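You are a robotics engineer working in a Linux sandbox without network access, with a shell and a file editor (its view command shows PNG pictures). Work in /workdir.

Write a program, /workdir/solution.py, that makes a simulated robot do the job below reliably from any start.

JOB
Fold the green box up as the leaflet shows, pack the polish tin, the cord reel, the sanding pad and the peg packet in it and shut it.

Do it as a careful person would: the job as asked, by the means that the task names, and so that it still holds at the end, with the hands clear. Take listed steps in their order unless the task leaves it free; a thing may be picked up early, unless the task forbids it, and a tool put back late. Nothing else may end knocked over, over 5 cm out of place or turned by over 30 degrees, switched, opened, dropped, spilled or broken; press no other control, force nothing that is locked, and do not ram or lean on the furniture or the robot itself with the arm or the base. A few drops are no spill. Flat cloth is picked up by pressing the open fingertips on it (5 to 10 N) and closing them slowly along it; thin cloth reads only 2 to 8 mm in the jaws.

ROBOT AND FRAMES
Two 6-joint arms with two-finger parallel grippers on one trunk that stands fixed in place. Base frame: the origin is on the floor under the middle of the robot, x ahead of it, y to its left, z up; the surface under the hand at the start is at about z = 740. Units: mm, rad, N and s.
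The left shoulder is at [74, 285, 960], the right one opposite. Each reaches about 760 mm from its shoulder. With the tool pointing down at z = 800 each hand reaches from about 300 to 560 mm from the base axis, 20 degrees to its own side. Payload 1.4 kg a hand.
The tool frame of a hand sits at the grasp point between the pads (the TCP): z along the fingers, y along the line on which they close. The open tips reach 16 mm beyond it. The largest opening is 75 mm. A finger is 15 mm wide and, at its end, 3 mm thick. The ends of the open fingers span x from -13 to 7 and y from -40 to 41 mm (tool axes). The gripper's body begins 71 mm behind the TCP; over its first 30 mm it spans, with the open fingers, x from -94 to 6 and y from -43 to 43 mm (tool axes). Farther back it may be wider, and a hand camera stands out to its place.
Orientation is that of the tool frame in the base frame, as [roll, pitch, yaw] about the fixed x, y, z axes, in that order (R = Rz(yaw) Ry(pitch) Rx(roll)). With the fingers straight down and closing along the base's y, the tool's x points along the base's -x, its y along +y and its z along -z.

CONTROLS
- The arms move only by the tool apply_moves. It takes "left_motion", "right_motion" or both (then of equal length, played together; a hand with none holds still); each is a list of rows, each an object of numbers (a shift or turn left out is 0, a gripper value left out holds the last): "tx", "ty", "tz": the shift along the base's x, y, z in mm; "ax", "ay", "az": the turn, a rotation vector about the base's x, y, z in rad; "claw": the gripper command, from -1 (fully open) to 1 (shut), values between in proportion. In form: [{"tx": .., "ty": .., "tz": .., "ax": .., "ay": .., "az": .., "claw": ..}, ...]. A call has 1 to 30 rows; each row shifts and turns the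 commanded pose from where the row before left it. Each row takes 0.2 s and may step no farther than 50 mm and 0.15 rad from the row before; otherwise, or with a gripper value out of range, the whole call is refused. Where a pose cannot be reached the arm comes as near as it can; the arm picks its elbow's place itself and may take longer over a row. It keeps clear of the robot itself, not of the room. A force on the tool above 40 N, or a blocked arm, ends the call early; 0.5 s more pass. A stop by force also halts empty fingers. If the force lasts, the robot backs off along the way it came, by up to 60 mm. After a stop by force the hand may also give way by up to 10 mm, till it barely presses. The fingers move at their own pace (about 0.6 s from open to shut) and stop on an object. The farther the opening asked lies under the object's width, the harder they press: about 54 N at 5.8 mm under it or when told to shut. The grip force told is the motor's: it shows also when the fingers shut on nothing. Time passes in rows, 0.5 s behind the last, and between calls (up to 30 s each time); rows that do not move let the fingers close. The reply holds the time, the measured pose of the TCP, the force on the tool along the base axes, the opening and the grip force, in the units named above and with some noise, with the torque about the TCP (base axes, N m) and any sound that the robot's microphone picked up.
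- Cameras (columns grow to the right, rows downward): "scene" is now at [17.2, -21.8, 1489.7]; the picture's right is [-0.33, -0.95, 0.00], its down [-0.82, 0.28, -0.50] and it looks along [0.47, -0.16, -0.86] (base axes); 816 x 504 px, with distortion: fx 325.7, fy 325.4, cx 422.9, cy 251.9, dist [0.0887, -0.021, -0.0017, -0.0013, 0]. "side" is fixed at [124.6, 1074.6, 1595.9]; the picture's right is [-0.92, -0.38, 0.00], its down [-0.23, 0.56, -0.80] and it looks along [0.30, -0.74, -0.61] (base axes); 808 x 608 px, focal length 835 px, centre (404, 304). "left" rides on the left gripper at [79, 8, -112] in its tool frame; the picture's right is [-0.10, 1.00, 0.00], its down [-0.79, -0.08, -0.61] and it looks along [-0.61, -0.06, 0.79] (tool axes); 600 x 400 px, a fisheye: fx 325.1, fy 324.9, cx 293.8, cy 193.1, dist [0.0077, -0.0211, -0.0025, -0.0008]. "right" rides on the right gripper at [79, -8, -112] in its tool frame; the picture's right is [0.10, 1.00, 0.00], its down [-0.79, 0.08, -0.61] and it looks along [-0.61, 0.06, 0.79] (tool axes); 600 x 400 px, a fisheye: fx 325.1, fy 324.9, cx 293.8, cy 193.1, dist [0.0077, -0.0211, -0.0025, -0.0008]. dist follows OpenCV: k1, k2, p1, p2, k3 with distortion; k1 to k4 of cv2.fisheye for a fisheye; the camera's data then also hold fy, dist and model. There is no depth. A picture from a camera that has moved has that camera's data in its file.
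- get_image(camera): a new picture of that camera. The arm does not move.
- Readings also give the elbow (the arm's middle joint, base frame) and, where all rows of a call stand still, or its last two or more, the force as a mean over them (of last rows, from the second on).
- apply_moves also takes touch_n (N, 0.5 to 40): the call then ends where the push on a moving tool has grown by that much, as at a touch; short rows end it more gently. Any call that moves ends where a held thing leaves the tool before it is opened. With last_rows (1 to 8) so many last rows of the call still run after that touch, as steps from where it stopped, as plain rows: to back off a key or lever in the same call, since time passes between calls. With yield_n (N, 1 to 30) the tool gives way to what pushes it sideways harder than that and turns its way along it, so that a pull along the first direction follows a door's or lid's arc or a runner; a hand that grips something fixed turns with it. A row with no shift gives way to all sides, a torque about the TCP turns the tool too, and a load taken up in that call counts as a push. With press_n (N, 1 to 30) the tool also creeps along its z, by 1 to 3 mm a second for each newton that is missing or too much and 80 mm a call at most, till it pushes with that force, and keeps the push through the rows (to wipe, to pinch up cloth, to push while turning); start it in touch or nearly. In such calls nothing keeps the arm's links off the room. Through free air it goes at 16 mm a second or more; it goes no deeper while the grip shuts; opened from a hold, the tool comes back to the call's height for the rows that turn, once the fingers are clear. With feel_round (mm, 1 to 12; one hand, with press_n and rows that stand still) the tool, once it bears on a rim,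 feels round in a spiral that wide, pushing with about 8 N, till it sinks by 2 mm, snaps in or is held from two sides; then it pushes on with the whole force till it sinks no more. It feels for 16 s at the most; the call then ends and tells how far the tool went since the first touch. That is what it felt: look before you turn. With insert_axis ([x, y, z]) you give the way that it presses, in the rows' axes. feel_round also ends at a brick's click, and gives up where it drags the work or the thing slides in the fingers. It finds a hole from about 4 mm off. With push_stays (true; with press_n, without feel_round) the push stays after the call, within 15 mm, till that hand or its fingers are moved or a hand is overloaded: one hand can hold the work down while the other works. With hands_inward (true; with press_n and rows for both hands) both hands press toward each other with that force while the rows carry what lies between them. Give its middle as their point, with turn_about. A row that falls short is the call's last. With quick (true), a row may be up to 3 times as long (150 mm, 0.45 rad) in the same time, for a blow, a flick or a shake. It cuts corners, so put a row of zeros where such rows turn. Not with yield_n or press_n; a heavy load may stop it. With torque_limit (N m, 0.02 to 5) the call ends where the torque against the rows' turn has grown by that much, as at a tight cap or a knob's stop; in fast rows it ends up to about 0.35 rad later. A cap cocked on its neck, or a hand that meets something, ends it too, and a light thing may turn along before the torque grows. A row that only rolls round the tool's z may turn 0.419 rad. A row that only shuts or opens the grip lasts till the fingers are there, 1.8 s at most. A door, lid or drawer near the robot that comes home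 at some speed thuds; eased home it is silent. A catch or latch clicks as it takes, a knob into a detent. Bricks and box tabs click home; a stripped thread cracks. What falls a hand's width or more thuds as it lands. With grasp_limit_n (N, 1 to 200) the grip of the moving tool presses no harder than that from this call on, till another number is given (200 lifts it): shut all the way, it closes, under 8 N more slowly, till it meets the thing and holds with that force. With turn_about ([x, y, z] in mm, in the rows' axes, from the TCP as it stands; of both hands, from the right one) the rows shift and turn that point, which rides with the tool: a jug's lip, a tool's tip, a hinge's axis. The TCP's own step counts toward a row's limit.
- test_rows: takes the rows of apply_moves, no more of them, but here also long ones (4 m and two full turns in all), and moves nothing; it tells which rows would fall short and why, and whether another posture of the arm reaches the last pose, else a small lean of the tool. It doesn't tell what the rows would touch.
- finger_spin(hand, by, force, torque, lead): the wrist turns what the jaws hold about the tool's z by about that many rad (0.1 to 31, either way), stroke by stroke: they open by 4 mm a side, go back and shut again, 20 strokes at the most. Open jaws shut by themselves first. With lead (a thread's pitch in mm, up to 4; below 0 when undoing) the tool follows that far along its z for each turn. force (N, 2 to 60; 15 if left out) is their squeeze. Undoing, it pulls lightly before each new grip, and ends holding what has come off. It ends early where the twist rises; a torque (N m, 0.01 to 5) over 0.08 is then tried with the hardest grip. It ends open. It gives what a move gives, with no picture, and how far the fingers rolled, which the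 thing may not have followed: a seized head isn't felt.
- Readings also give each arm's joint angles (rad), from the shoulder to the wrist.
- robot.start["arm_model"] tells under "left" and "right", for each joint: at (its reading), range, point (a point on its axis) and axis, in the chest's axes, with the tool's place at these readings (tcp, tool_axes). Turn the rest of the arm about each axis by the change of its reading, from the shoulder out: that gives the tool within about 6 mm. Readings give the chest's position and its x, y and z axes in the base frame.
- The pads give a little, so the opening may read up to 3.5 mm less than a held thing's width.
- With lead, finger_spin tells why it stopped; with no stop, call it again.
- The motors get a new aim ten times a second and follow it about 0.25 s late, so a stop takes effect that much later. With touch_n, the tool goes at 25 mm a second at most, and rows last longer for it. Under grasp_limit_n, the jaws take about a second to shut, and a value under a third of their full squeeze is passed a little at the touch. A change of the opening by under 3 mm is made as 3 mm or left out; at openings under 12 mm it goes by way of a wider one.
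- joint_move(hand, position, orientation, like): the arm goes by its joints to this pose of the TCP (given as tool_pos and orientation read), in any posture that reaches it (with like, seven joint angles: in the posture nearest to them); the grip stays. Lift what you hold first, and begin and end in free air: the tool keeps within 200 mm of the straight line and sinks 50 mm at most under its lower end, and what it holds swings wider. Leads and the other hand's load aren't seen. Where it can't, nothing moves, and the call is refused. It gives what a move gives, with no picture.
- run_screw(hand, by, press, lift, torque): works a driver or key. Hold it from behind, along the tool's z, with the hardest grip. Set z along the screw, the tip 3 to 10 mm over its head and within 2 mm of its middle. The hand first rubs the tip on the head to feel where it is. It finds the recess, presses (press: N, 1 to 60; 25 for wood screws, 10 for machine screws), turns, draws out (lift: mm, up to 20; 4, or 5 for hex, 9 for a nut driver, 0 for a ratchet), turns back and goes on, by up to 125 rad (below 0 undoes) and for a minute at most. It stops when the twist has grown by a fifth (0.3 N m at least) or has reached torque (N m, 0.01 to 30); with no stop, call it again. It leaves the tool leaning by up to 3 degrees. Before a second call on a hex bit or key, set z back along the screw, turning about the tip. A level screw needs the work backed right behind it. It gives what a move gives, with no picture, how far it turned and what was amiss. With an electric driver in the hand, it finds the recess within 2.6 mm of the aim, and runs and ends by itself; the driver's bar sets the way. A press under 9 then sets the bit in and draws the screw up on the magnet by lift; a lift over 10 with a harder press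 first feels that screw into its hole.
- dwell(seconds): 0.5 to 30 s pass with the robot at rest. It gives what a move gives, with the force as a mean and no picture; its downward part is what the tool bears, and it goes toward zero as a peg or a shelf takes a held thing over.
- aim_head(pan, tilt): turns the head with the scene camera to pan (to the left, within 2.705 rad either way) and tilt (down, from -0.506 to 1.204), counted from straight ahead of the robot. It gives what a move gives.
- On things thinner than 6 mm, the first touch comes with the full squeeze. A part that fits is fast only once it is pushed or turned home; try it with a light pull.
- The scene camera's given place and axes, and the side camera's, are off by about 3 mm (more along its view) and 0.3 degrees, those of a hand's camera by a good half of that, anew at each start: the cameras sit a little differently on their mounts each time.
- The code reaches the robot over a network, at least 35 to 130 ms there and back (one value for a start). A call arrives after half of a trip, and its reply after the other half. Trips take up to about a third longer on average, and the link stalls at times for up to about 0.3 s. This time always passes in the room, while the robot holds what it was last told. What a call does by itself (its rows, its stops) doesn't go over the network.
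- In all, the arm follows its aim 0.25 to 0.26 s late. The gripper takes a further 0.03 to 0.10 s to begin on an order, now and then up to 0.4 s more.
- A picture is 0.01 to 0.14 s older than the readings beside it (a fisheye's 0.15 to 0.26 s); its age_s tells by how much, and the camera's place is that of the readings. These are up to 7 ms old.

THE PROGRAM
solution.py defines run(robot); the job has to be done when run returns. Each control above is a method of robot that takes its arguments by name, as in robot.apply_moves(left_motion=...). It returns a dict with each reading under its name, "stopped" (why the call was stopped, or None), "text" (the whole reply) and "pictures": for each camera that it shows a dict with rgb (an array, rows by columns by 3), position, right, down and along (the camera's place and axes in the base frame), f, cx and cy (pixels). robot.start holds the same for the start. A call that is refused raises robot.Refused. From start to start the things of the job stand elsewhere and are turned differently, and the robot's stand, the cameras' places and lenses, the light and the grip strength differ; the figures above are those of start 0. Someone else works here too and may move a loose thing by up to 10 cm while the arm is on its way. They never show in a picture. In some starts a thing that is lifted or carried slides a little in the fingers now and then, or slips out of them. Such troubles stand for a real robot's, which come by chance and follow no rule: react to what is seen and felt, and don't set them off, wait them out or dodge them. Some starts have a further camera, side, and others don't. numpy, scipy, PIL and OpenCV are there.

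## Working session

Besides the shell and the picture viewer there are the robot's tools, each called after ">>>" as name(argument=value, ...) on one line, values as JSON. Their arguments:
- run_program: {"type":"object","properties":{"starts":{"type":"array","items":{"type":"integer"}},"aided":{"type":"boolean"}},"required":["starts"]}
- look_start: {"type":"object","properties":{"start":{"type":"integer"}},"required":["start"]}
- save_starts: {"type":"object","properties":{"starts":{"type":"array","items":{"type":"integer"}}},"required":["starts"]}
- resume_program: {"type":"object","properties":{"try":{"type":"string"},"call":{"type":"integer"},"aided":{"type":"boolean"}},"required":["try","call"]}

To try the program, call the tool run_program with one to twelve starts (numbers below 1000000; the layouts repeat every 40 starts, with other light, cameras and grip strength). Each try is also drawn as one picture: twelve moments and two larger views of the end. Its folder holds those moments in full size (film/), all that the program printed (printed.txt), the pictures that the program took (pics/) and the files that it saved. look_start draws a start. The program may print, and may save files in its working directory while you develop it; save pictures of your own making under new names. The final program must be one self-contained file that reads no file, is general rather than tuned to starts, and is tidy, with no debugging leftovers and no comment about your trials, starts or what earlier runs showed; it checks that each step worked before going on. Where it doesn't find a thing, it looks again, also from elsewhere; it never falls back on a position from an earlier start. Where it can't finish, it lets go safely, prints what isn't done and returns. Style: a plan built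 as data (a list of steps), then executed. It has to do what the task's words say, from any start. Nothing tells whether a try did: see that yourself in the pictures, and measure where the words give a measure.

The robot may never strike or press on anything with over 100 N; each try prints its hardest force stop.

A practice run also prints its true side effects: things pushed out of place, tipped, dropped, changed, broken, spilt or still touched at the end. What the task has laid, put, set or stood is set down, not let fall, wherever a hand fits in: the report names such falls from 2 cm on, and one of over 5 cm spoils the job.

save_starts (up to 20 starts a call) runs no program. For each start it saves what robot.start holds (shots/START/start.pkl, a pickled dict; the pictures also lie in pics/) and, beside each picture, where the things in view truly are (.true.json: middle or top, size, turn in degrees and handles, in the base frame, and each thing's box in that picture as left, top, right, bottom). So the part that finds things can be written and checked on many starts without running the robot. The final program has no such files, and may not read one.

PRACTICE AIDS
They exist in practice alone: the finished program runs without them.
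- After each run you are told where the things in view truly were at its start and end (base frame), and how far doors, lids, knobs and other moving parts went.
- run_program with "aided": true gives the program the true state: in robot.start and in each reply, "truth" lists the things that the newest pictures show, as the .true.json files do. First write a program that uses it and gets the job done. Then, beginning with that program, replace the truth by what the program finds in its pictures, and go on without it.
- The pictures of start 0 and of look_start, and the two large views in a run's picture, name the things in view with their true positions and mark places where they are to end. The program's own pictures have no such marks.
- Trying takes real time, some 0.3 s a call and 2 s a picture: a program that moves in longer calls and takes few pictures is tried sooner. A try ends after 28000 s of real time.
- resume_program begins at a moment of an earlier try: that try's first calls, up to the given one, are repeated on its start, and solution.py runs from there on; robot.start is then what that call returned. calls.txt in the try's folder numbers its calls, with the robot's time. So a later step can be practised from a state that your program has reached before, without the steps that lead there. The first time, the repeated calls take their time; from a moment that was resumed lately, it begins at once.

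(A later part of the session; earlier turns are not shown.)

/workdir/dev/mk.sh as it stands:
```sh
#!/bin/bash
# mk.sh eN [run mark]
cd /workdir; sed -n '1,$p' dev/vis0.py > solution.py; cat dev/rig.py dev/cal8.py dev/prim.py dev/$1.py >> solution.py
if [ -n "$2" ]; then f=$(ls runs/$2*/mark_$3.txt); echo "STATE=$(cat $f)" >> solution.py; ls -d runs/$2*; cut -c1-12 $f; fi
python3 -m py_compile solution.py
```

```bash
cd /workdir; ls; wc -l src/*.py; cat mk.sh; nproc
```

```text
__pycache__
dev
mk.sh
pics
runs
shots
solution.py
src
start0
tmp
  115 src/dev.py
  284 src/p1.py
  314 src/p2.py
  256 src/p3.py
  307 src/p4.py
  394 src/p5.py
   67 src/p9.py
 1737 total
#!/bin/bash
# mk.sh "DEV dict" [run-prefix step]   |  mk.sh final
cd /workdir; cat src/p[1-9].py > solution.py
if [ "$1" != final ]; then echo "DEV = dict($1)" >> solution.py; cat src/dev.py >> solution.py; fi
if [ -n "$2" ]; then f=$(ls runs/$2*/s$(printf %02d $3)_*.txt); echo "STATE='$(cat $f)'" >> solution.py; echo $f; fi
python3 -m py_compile solution.py
2
```

```bash
cd /workdir; cat src/p1.py src/p2.py
```

```text
"""Fold the green box up from its flat blank, pack four things into it and shut it.

Lengths are in mm and angles in degrees, save for joint angles (rad).  The box frame has its
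origin under the middle of the box's floor, with u toward the far side and v toward the lid.
"""
import copy
import re
from itertools import product

import cv2
import numpy as np
from scipy.ndimage import map_coordinates, minimum_filter
from scipy.spatial.transform import Rotation

inv = np.linalg.inv
norm = np.linalg.norm
LEFT, RIGHT = HANDS = ('left', 'right')
TABLE = 740.0


class Trouble(Exception):
    """A step did not go as it should."""


# ---------------------------------------------------------------- geometry

def vec(*values):
    return np.array(values, float)


def cos(deg):
    return np.cos(np.radians(deg))


def sin(deg):
    return np.sin(np.radians(deg))


def wrap(deg, period=360):
    return (deg + period / 2) % period - period / 2


def rot(vector):
    return cv2.Rodrigues(np.asarray(vector, float))[0]


def unrot(R):
    return Rotation.from_matrix(R).as_rotvec()


def rx(deg):
    return rot((np.radians(deg), 0, 0))


def ry(deg):
    return rot((0, np.radians(deg), 0))


def rz(deg):
    return rot((0, 0, np.radians(deg)))


def pose(R, p):
    T = np.eye(4)
    T[:3, :3], T[:3, 3] = R, p
    return T


def flat(x, y, yaw=0):
    return pose(rz(yaw), (x, y, 0))


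def at(T, points):
    return np.asarray(points, float) @ T[:3, :3].T + T[:3, 3]


def nudged(T, d):
    """T shifted by d[:3] and turned on the spot by d[3:], in units of 1/200 rad."""
    return pose(rot(d[3:] / 200) @ T[:3, :3], T[:3, 3] + d[:3])


def apart(T, T0):
    return np.r_[T[:3, 3] - T0[:3, 3], 200 * unrot(T[:3, :3] @ T0[:3, :3].T)]


def ramp(x, zero, one):
    return np.clip((x - zero) / (one - zero), 0, 1)


def lean(toward=0, tilt=0, spin=0):
    """Fingers down, spun about the vertical, then tilted to point toward a compass direction."""
    return rot(np.radians(tilt) * vec(sin(toward), -cos(toward), 0)) @ rz(spin) @ np.diag([-1., 1, -1])


BENCH = pose(np.eye(3), (0, 0, TABLE))

# ---------------------------------------------------------------- the arms

SHOULDER = {LEFT: vec(60, 300, 960), RIGHT: vec(60, -300, 960)}
LINKS = ((vec(0, 0, 0), 2), (vec(20, 0, 0), 1), (vec(0, 0, 264), 1),
         (vec(245, 0, 60), 1), (vec(74, 0, 0), 2), (vec(0, 0, 0), 0))
FLANGE = pose([[0, 0, 1], [0, 1, 0], [-1, 0, 0]], (166.3, 0, -44))
LOW = vec(-2.5, -1.536, -1.25, -1.536, -1.536, -2.059)
HIGH = vec(2.5, 2.059, 1.484, 1.536, 1.536, 2.059)
STIFFNESS = vec(72, 72, 72, 16, 16, 8)
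TIP = (-3, 0, 16)


def forward(hand, q):
    """The tool's pose, and a point on each joint's axis with that axis."""
    p, R, points, axes = SHOULDER[hand], np.eye(3), [], []
    for (offset, axis), angle in zip(LINKS, q):
        p = p + R @ offset
        points.append(p)
        axes.append(R[:, axis])
        R = R @ rot(np.eye(3)[axis] * angle)
    return pose(R, p) @ FLANGE, np.array(points), np.array(axes)


def backward(hand, T):
    """Joint angles for a tool pose; beyond the arm's reach the elbow lies outside its range."""
    F = T @ inv(FLANGE)
    w = F[:3, 3] - SHOULDER[hand]
    swing = np.arctan2(w[1], w[0])
    M = rot((0, 0, -swing)) @ F[:3, :3]
    pitch = np.arctan2(-M[2, 0], M[0, 0])
    pitch += 2 * np.pi * (pitch < -np.pi / 2)
    r, z = np.hypot(w[0], w[1]) - 20 - 74 * np.cos(pitch), w[2] + 74 * np.sin(pitch)
    upper, fore = 264., np.hypot(245, 60)
    bend = np.arccos(np.clip((r * r + z * z - upper ** 2 - fore ** 2) / (2 * upper * fore), -1, 1))
    lift = np.arctan2(r, z) - np.arctan2(fore * np.sin(bend), upper + fore * np.cos(bend))
    elbow = bend - np.pi / 2 + np.arctan2(60, 245)
    return vec(swing, lift, elbow, pitch - lift - elbow,
               np.arcsin(np.clip(M[1, 0], -1, 1)), np.arctan2(-M[1, 2], M[1, 1]))


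def room(q):
    """Degrees left to the nearest joint limit."""
    return np.degrees(np.minimum(q - LOW, HIGH - q)).min()


class Arm:
    """An arm with its errors: joint offsets, the pose of its foot and the seat of its camera."""
    SPREAD = np.r_[[20.] * 9, [3.] * 3, [2.] * 3]

    def __init__(self, hand, mount):
        self.hand, self.mount, self.error = hand, mount, np.zeros(15)

    @property
    def offsets(self):
        return self.error[:6] / 200

    @property
    def foot(self):
        R, middle = rot(self.error[9:12] / 200), vec(400, 0, 800)
        return pose(R, middle - R @ middle + self.error[6:9])

    def tool(self, q):
        return self.foot @ forward(self.hand, q + self.offsets)[0] @ pose(np.eye(3), self.error[12:])

    def joints(self, T):
        return backward(self.hand, inv(self.foot) @ T @ pose(np.eye(3), -self.error[12:])) - self.offsets

    def camera(self, q):
        return self.tool(q) @ self.mount

    def balls(self, q, opening):
        """Rows of x, y, z, radius that cover the arm; the last three are its camera."""
        T, p = self.tool(q), at(self.foot, forward(self.hand, q + self.offsets)[1])
        links = [(*(a + t * (b - a)), 58) for a, b in ((p[1], p[2]), (p[2], p[3])) for t in np.linspace(0, 1, 7)]
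        hand = [(-3 - reach * t, side * (opening / 2 + 2 + 13 * t), 12 - 77 * t, 10 + 14 * t)
                for side in (-1, 1) for reach in (8, 40, 72) for t in np.linspace(0, 1, 7)]
        hand += [(x, y, -90, 30) for x in (-15, -45, -75) for y in (-38, 0, 38)]
        hand += [(-44, 0, -130, 42), (-44, 0, -166, 48), (20, 0, -112, 18), (48, 0, -112, 18), (79, 0, -115, 28)]
        hand = np.array(hand)
        return np.r_[links, np.c_[at(T, hand[:, :3]), hand[:, 3]]]


# ---------------------------------------------------------------- the box

HALF = 1.4
NEAR, FAR = -1, 1
SIDE = {NEAR: 'near side', FAR: 'far side'}
WING = {NEAR: 'near wing', FAR: 'far wing'}
FRONT_EAR = {NEAR: 'near front ear', FAR: 'far front ear'}
BACK_EAR = {NEAR: 'near back ear', FAR: 'far back ear'}


class Panel:
    """A convex panel of the flat blank; its outline begins with the two ends of its hinge."""

    def __init__(self, parent, outline):
        self.parent, self.corners = parent, np.c_[outline, np.full(len(outline), HALF)]
        edges = np.roll(self.corners, -1, 0) - self.corners
        normals = np.cross(edges, (0, 0, 1)) / norm(edges, axis=1)[:, None]
        self.normals = normals * np.sign(np.sum(normals * (self.corners - self.corners.mean(0)), 1))[:, None]
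        self.bounds = np.sum(self.normals * self.corners, 1)
        self.axis = np.cross((0, 0, 1), self.normals[0])
        self.length = (self.bounds[0] - self.corners @ self.normals[0]).max()
        self.rim = [(a + e * s / norm(e), n, i > 0)
                    for i, (a, e, n) in enumerate(zip(self.corners, edges, self.normals)) if norm(e) > 10
                    for s in np.linspace(3, norm(e) - 3, int(norm(e) / 5))]


def strip(parent, v0, v1, w0, w1):
    return Panel(parent, [(-w0, v0), (w0, v0), (w1, v1), (-w1, v1)])


PANELS = {
    'floor': strip(None, -86.5, 86.5, 86.5, 86.5),
    'front wall': strip('floor', -86.5, -134.6, 86.5, 86.5),
    'wall top': strip('front wall', -134.6, -141.4, 83.5, 83.5),
    'inner wall': strip('wall top', -141.4, -188.3, 83.5, 80.5),
    'back wall': strip('floor', 86.5, 134.5, 86.5, 86.5),
    'lid': strip('back wall', 134.5, 297.5, 82, 82),
    'tuck': strip('lid', 297.5, 336.5, 77, 65),
}
for su in (NEAR, FAR):
    for name, parent, outline in (
            (SIDE[su], 'floor', [(86.5, -83.3), (86.5, 83.3), (134.5, 83.3), (134.5, -83.3)]),
            (FRONT_EAR[su], SIDE[su], [(133, -83.3), (89.5, -83.3), (89.5, -143.3), (123, -143.3), (133, -124)]),
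            (BACK_EAR[su], SIDE[su], [(133, 83.3), (89.5, 83.3), (89.5, 138.3), (122.5, 138.3), (133, 119)]),
            (WING[su], 'lid', [(82, 289.5), (82, 140), (96, 145), (107, 156.5), (115, 168), (122, 183), (122, 276)])):
        PANELS[name] = Panel(parent, np.multiply(outline, (su, 1)))
NAMES = list(PANELS)
RIM = [(i, *sample) for i, (name, panel) in enumerate(PANELS.items()) for sample in panel.rim
       if not (name == 'inner wall' and sample[0][1] < -188 and 27 < abs(sample[0][0]) < 67)]
RIM_PANEL, RIM_POINT, RIM_NORMAL, RIM_CUT = map(np.array, zip(*RIM))


class Box(dict):
    """Where the box stands (x, y, yaw) and how far each panel is folded."""

    def __missing__(self, name):
        return 0.0

    def but(self, changes):
        return Box({**self, **changes})

    @property
    def frame(self):
        return BENCH @ flat(self['x'], self['y'], self['yaw'])

    def panels(self):
        """Each panel's pose: from the flat blank to the base frame."""
        poses = {'floor': self.frame}
        for name, panel in list(PANELS.items())[1:]:
            R, pivot = rot(np.radians(self[name]) * panel.axis), panel.corners[0]
            poses[name] = poses[panel.parent] @ pose(R, pivot - R @ pivot)
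        return poses

    def outlines(self):
        return [at(T, PANELS[name].corners) for name, T in self.panels().items()]

    def place(self, index, points):
        T = np.array(list(self.panels().values()))[index]
        return np.einsum('nij,nj->ni', T[:, :3, :3], points) + T[:, :3, 3]

    def hit(self, eye, points):
        """For the rays from the eye through the points: how far behind the point each meets card."""
        rays = points - eye
        nearest = np.full(len(points), np.inf)
        for name, T in self.panels().items():
            panel, start, way = PANELS[name], at(inv(T), eye), rays @ T[:3, :3]
            t = (HALF + HALF * np.sign(start[2] - HALF) - start[2]) / (way[:, 2] + 1e-9)
            inside = ((start + t[:, None] * way) @ panel.normals.T <= panel.bounds + 0.3).all(1)
            nearest = np.where(inside & (t > 0), np.minimum(nearest, t), nearest)
        return (nearest - 1) * norm(rays, axis=1)


# Length, width and height; the tin and the reel are round.
THINGS = {'peg packet': (70, 36, 21), 'sanding pad': (66, 42, 20), 'polish tin': (51, 51, 20), 'cord reel': (48, 48, 22)}


def is_round(name):
    return THINGS[name][0] == THINGS[name][1]


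def footprint(name, x, y, yaw, grow=0):
    length, width = np.add(THINGS[name][:2], 2 * grow) / 2
    angles = np.arange(0, 360, 15)
    shape = (np.c_[cos(angles), sin(angles)] if is_round(name) else vec((1, 1), (-1, 1), (-1, -1), (1, -1)))
    return at(flat(x, y, yaw), np.c_[shape * (length, width), np.zeros(len(shape))])


# ---------------------------------------------------------------- pictures

def camera_pose(picture):
    u, _, v = np.linalg.svd(np.array([picture['right'], picture['down'], picture['along']]).T)
    return pose(u @ v, picture['position'])


class View:
    """A picture, the pose of its camera and the balls that cover the robot in it."""

    def __init__(self, picture, T, balls):
        self.picture, self.T, self.balls = picture, T, balls
        self.rgb = cv2.GaussianBlur(picture['rgb'].astype(np.float32), (0, 0), 0.6)
        self.excess = self.rgb[..., 1] - self.rgb[..., 0]
        self.hue = self.excess / (self.rgb[..., 1] + self.rgb[..., 0] + 20)
        self.green = ramp(self.hue, 0, 0.15)

    @property
    def eye(self):
        return self.T[:3, 3]

    def pixels(self, points, T=None):
        p, (x, y, z) = self.picture, np.moveaxis(at(inv(self.T if T is None else T), points), -1, 0)
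        d = p.get('dist', [0] * 5)
        if p.get('model') == 'fisheye':
            r = np.hypot(x, y) + 1e-9
            t = np.arctan2(r, z)
            k = t * np.polyval([d[3], d[2], d[1], d[0], 1], t * t) / r
            a, b, out = x * k, y * k, t > 1.05
        else:
            x, y = x / np.maximum(z, 1e-3), y / np.maximum(z, 1e-3)
            r2 = x * x + y * y
            k = np.polyval([d[4], d[1], d[0], 1], r2)
            a, b = x * k + 2 * d[2] * x * y + d[3] * (r2 + 2 * x * x), y * k + d[2] * (r2 + 2 * y * y) + 2 * d[3] * x * y
            out = r2 > 2.2
        return np.where(out[..., None], -1e4, np.stack([p['f'] * a + p['cx'], p.get('fy', p['f']) * b + p['cy']], -1))

    def shows(self, points):
        """Which points lie in the picture and are not behind the robot."""
        px, rays = self.pixels(points), points - self.eye
        shown = ((px > 4) & (px < np.array(self.rgb.shape[1::-1]) - 5)).all(-1)
        far = norm(rays, axis=-1)
        for *middle, radius in self.balls:
            offset = middle - self.eye
            along = np.clip(rays @ offset / far, 0, far)
            shown &= offset @ offset - 2 * along * (rays @ offset) / far + along ** 2 > radius ** 2
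        return shown

    @staticmethod
    def sample(image, px):
        return map_coordinates(image, np.moveaxis(px, -1, 0)[::-1], order=1, mode='nearest')


class Map:
    """A view spread out on a level plane: rows run along x, columns along y."""

    def __init__(self, view, x, y, z, cell):
        self.view, self.origin, self.z, self.cell = view, vec(x[0], y[0]), z, cell
        X, Y = np.meshgrid(np.arange(*x, cell), np.arange(*y, cell), indexing='ij')
        self.points = np.stack([X, Y, np.full(X.shape, TABLE + z)], -1)
        self.px = view.pixels(self.points).astype(np.float32)
        self.shown = view.shows(self.points)

    def spread(self, image):
        return cv2.remap(image, self.px[..., 0], self.px[..., 1], cv2.INTER_LINEAR)

    def cast(self, points):
        """Where points appear on the plane."""
        eye = self.view.eye
        return (eye + (points - eye) * ((TABLE + self.z - eye[2]) / (points[:, 2] - eye[2]))[:, None])[:, :2]

    def paint(self, shapes, origin=None, size=None):
        origin = self.origin if origin is None else origin
        mask = np.zeros(self.shown.shape if size is None else (size, size), np.uint8)
        for shape in shapes:
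            cells = np.round((shape[:, :2] - origin)[:, ::-1] / self.cell * 16).astype(np.int32)
            cv2.fillConvexPoly(mask, cv2.convexHull(cells), 1, shift=4)
        return mask

    def match(self, signs, shapes, middle, reach, border):
        """Slide the shapes over a map of +1 (like them) and -1 (unlike): the best fit, -1 to 1, and its place."""
        n = int(reach / self.cell)
        inside = self.paint(shapes, middle - n * self.cell, 2 * n + 1)
        ring = cv2.dilate(inside, disc(border / self.cell)) - inside
        template = (inside / inside.sum() - ring / ring.sum()).astype(np.float32) / 2
        score = cv2.filter2D(signs.astype(np.float32), -1, template, borderType=cv2.BORDER_CONSTANT)
        best = np.unravel_index(score.argmax(), score.shape)
        return score[best], self.points[best][:2]


def disc(radius):
    return cv2.getStructuringElement(cv2.MORPH_ELLIPSE, (2 * int(radius) + 1,) * 2)


# ---------------------------------------------------------------- seeing the box

def visible_edges(view, box, only=None):
    """Points on the box where green meets something else: a step to the bench, or a cut edge's brown stripe."""
    keep = np.isin(RIM_PANEL, [NAMES.index(name) for name in only or NAMES])
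    index, point, normal, cut = RIM_PANEL[keep], RIM_POINT[keep], RIM_NORMAL[keep], RIM_CUT[keep]
    P = box.place(index, point)
    out, up = box.place(index, point + normal) - P, box.place(index, point + (0, 0, 1)) - P
    sight = view.eye - P
    pixel = norm(sight, axis=1)[:, None] / view.picture['f']
    face = np.sign(np.sum(up * sight, 1))[:, None]
    across = np.cross(np.cross(out, up), sight)
    across *= np.sign(np.sum(across * out, 1))[:, None] / (norm(across, axis=1)[:, None] + 1e-9)
    width = np.maximum(-2 * HALF * np.sum(face * up * across, 1), 0)[:, None] * cut[:, None]
    corner = P + face * up * HALF
    inner = box.hit(view.eye, corner - 2.5 * pixel * across)
    outer = box.hit(view.eye, corner + (width + 2.5 * pixel) * across)
    clear = (box.hit(view.eye, P) > -12) & (np.minimum(inner, outer) > -25) & view.shows(P)
    clear &= view.shows(P + 6 * pixel * across)
    step = np.isfinite(inner) & np.isinf(outer)
    stripe = np.isfinite(inner) & np.isfinite(outer) & (width[:, 0] > 0.6 * pixel[:, 0]) & (outer > 12)
    keep = clear & (step | stripe)
    point = point + np.where(step[:, None], face * vec(0, 0, HALF), 0)
    way = view.pixels(P + across) - view.pixels(P)
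    return index[keep], point[keep], (way / (norm(way, axis=1)[:, None] + 1e-9))[keep], stripe[keep], (width / pixel)[keep, 0]


def edge_strength(view, px, way, stripe, width, shifts):
    """How much the picture looks like each edge, when that is shifted across itself by some pixels."""
    def hue(offset):
        spots = px[:, None] + way[:, None] * (shifts + offset)[..., None]
        along = way[:, None, ::-1] * (1, -1)
        return np.mean([view.sample(view.hue, spots + t * along) for t in (-1, 0, 1)], 0)
    half = np.where(stripe, width / 2 + 1.5, 1.5)[:, None]
    inside, middle, outside = hue(-half), hue(0 * half), hue(half)
    beside = np.minimum(inside, outside)
    dip = (beside - middle) / np.minimum(0.04 * width, 0.15).clip(0.03)[:, None] * ramp(beside, 0.05, 0.12)
    return np.where(stripe[:, None], np.minimum(dip, 1.5), ramp(inside, 0, 0.15) - ramp(outside, 0, 0.15))


def find_edges(view, box, reach):
    """The box's edges as panel, point on it, direction across it, and the pixel where each is seen."""
    index, point, way, stripe, width = visible_edges(view, box)
    px, shifts = view.pixels(box.place(index, point)), np.arange(-reach, reach + .1, .5)
    strength = edge_strength(view, px, way, stripe, width, shifts)
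    best = np.argmax(strength * (1 - 0.4 * np.abs(shifts) / reach), 1)
    found = strength[np.arange(len(best)), best] > 0.35
    px = px + way * shifts[best][:, None]
    fine = np.arange(-3, 3.1, .5)
    profile = view.sample(view.excess, px[:, None] + way[:, None] * fine[:, None])
    high, low = profile[:, :2].mean(1, keepdims=True), profile[:, -2:].mean(1, keepdims=True)
    level = np.clip((profile - low) / np.maximum(high - low, 5), -.2, 1.2)
    dip = np.maximum(np.minimum(high, low) - profile, 0) + 1e-6
    px = px + way * np.where(stripe, dip @ fine / dip.sum(1), level.sum(1) / 2 - 3.25)[:, None]
    return index[found], point[found], way[found], px[found], len(found)


def settle(residuals, x, prior, scale):
    """Robust Gauss-Newton steps on residuals in pixels, with a prior round zero; also gives the information."""
    for _ in range(3):
        r = residuals(x)
        J = np.array([(residuals(x + 0.05 * e) - r) / 0.05 for e in np.eye(len(x))]).T
        weight = 1 / (1 + (r / scale) ** 2)
        information = (J.T * weight) @ J + np.diag(prior ** -2.)
        x = x - np.linalg.solve(information, J.T @ (weight * r) + x * prior ** -2.)
    return x, information


def fit_box(views, box, spread, reaches=(6, 3, 2)):
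    """Fit the values named in spread to the edges; gives the box, each value's error and the share of edges found."""
    names, x = list(spread), np.zeros(len(spread))

    def moved(x):
        return box.but({name: box[name] + d for name, d in zip(names, x)})

    for reach in reaches:
        scales = [max(1, 300 / norm(view.eye - box.frame[:3, 3])) for view in views]
        seen = [find_edges(view, moved(x), reach * k) for view, k in zip(views, scales)]

        def residuals(x):
            return np.concatenate([np.sum((view.pixels(moved(x).place(index, point)) - px) * way, 1) / k
                                   for view, k, (index, point, way, px, _) in zip(views, scales, seen)])
        x, information = settle(residuals, x, vec(*spread.values()), reach / 4)
    share = np.sum(np.abs(residuals(x)) < 1) / max(30, sum(edges[-1] for edges in seen))
    return moved(x), dict(zip(names, np.sqrt(np.diag(inv(information))))), share


def family(name):
    return [name] + [grandchild for child in NAMES if PANELS[child].parent == name for grandchild in family(child)]


def scan_fold(views, box, name, angles):
    """The angle, of those given, at which a panel's edges are best borne out by the pictures."""
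    scores = []
    for angle in angles:
        trial, score = box.but({name: angle}), 0
        for view in views:
            index, point, way, stripe, width = visible_edges(view, trial, family(name))
            strength = edge_strength(view, view.pixels(trial.place(index, point)), way, stripe, width, vec(-1, 0, 1))
            score += np.sum(np.clip(strength.max(1), 0, 0.8) - 0.3)
        scores.append(score)
    return float(angles[np.argmax(scores)])


def search_box(view, box, yaws):
    """Look for the box, folded as it is, all over the bench."""
    top = Map(view, (40, 900), (-550, 800), HALF, 4)
    signs, best = (2 * top.spread(view.green) - 1) * top.shown, (-1, box)
    for yaw in yaws:
        trial = box.but({'yaw': yaw})
        score, (x, y) = top.match(signs, list(map(top.cast, trial.outlines())), vec(box['x'], box['y']), 380, 24)
        if score > best[0]:
            best = score, trial.but({'x': x, 'y': y})
    return best


def fit_camera(view, box, rough):
    """The camera's pose from the blank's outline, its information, and the share of edges found."""
    if rough:
        grid = vec(*[(u, v, HALF) for u in range(-220, 221, 12) for v in range(-270, 421, 12)])
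        points = at(box.frame, grid)
        points = points[view.shows(points)]
        inside, start = np.isfinite(box.hit(view.eye, points)) - .5, view.T

        def overlap(d):
            px = view.pixels(points, nudged(start, np.r_[0, 0, 0, d]))
            return (view.sample(view.green, px) - .5) @ inside
        best = np.zeros(3)
        for size in (14, 5):
            best = max((best + size * (vec(*d) - 2) for d in np.ndindex(5, 5, 5)), key=overlap)
        view.T = nudged(start, np.r_[0, 0, 0, best])
    start, x = view.T, np.zeros(6)
    for reach in (24, 12, 6, 3):
        index, point, way, px, expected = find_edges(view, box, reach)
        P = box.place(index, point)

        def residuals(x):
            return np.sum((view.pixels(P, nudged(start, x)) - px) * way, 1)
        x, information = settle(residuals, x, np.full(6, 15.), reach / 5)
        view.T = nudged(start, x)
    return view.T, information, np.sum(np.abs(residuals(x)) < 1) / max(60, expected)


# ---------------------------------------------------------------- seeing the bench and the things

def bench_colours(view, box):
    """The colours seen in a ring round the box."""
    top = Map(view, (box['x'] - 420, box['x'] + 420), (box['y'] - 420, box['y'] + 420), 0, 8)
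    covered = top.paint(map(top.cast, box.outlines()))
    ring = cv2.dilate(covered, disc(9)) > cv2.dilate(covered, disc(2))
    colours = top.spread(view.rgb)[ring & top.shown]
    return colours[(colours[:, 0] > colours[:, 2] * 1.03) & (colours[:, 0] < colours[:, 1] * 1.3)]


def tints(top, bench):
    """Lightness, redness and yellowness on a map, as logarithms of ratios to the bench's colour."""
    r, g, b = np.moveaxis(np.log((top.spread(top.view.rgb) + 6) / (bench + 6)), -1, 0).astype(np.float32)
    return g, r - g, g - b


def likeness(name, top, bench, box):
    """How much each cell of a map looks like the thing, from 0 to 1."""
    light, red, yellow = tints(top, bench)
    if name == 'cord reel':
        return ramp(red, 0.2, 0.5)
    if name == 'polish tin':
        return ramp(yellow, 0.05, 0.16) * ramp(red, 0.32, 0.22) * ramp(red, -0.2, -0.1)
    if name == 'sanding pad':
        return ramp(yellow, -0.06, -0.15) * ramp(light, 0.15, -0.05) * ramp(red, -0.3, -0.2)
    stripe = ramp(red, -0.12, -0.25) * (1 - cv2.dilate(top.paint(map(top.cast, box.outlines())), disc(3)))
    return np.maximum(ramp(yellow, -0.02, -0.07) * ramp(light, -0.3, -0.1) * ramp(red, -0.3, -0.15), stripe)


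def search_thing(name, top, signs):
    """The best place for a thing whose top lies in the map's plane: fit, x, y, yaw."""
    depth = 0 if name == 'cord reel' else THINGS[name][2]

    def best_of(yaws, middle, depth):
        results = []
        for yaw in [0] if is_round(name) else yaws:
            outline = footprint(name, *middle, yaw) + (0, 0, TABLE + top.z)
            score, place = top.match(signs, [top.cast(np.r_[outline, outline - (0, 0, depth)])], middle, 90, 8)
            results.append((score, *place, yaw))
        return max(results)

    rough = best_of(range(0, 180, 15), top.points[..., :2].mean((0, 1)), 0)
    return vec(*best_of(rough[3] + np.arange(-15, 16, 3), vec(*rough[1:3]), depth))


class Bench:
    """The bench's near edge, and how far each spot on it is from the big things that stand there."""

    def __init__(self, view, bench, box):
        top = Map(view, (60, 900), (-700, 800), 0, 4)
        self.origin, self.cell = top.origin, top.cell
        light, red, yellow = tints(top, bench)
        bare = ramp(np.hypot(red, yellow), 0.075, 0.035) * ramp(light, -0.6, -0.35)
        open_view = top.shown & (cv2.dilate(top.paint(map(top.cast, box.outlines())), disc(3)) == 0)
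        x, y = top.points[..., 0], top.points[..., 1]

        def step(line):
            beyond, near = x - line[0] - line[1] * y, open_view & (np.abs(y) < 420)
            return np.sum(bare[near & (beyond > 0) & (beyond < 40)]) - 2 * np.sum(bare[near & (beyond < 0) & (beyond > -24)])
        self.line = max(((x0, slope) for x0 in np.arange(100, box['x'] - 40, 4) for slope in np.arange(-.06, .07, .02)), key=step)
        taken = (open_view & (x > self.edge(y) + 12) & (bare < 0.4)).astype(np.uint8)
        taken = cv2.morphologyEx(cv2.morphologyEx(taken, cv2.MORPH_CLOSE, disc(1)), cv2.MORPH_OPEN, disc(2))
        fixed = cv2.morphologyEx(taken, cv2.MORPH_OPEN, disc(11))
        for _ in range(14):
            fixed = cv2.dilate(fixed, disc(1)) & taken
        outside, inside = (np.minimum(cv2.distanceTransform(mask, cv2.DIST_L2, 3), 200) for mask in (1 - fixed, fixed))
        self.free = (outside - inside) * top.cell

    def edge(self, y):
        return self.line[0] + self.line[1] * y

    def clearance(self, points):
        cells = (np.asarray(points)[..., :2] - self.origin) / self.cell
        values = map_coordinates(self.free, np.moveaxis(cells, -1, 0).reshape(2, -1), order=1, mode='nearest')
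        return values.reshape(cells.shape[:-1])
```

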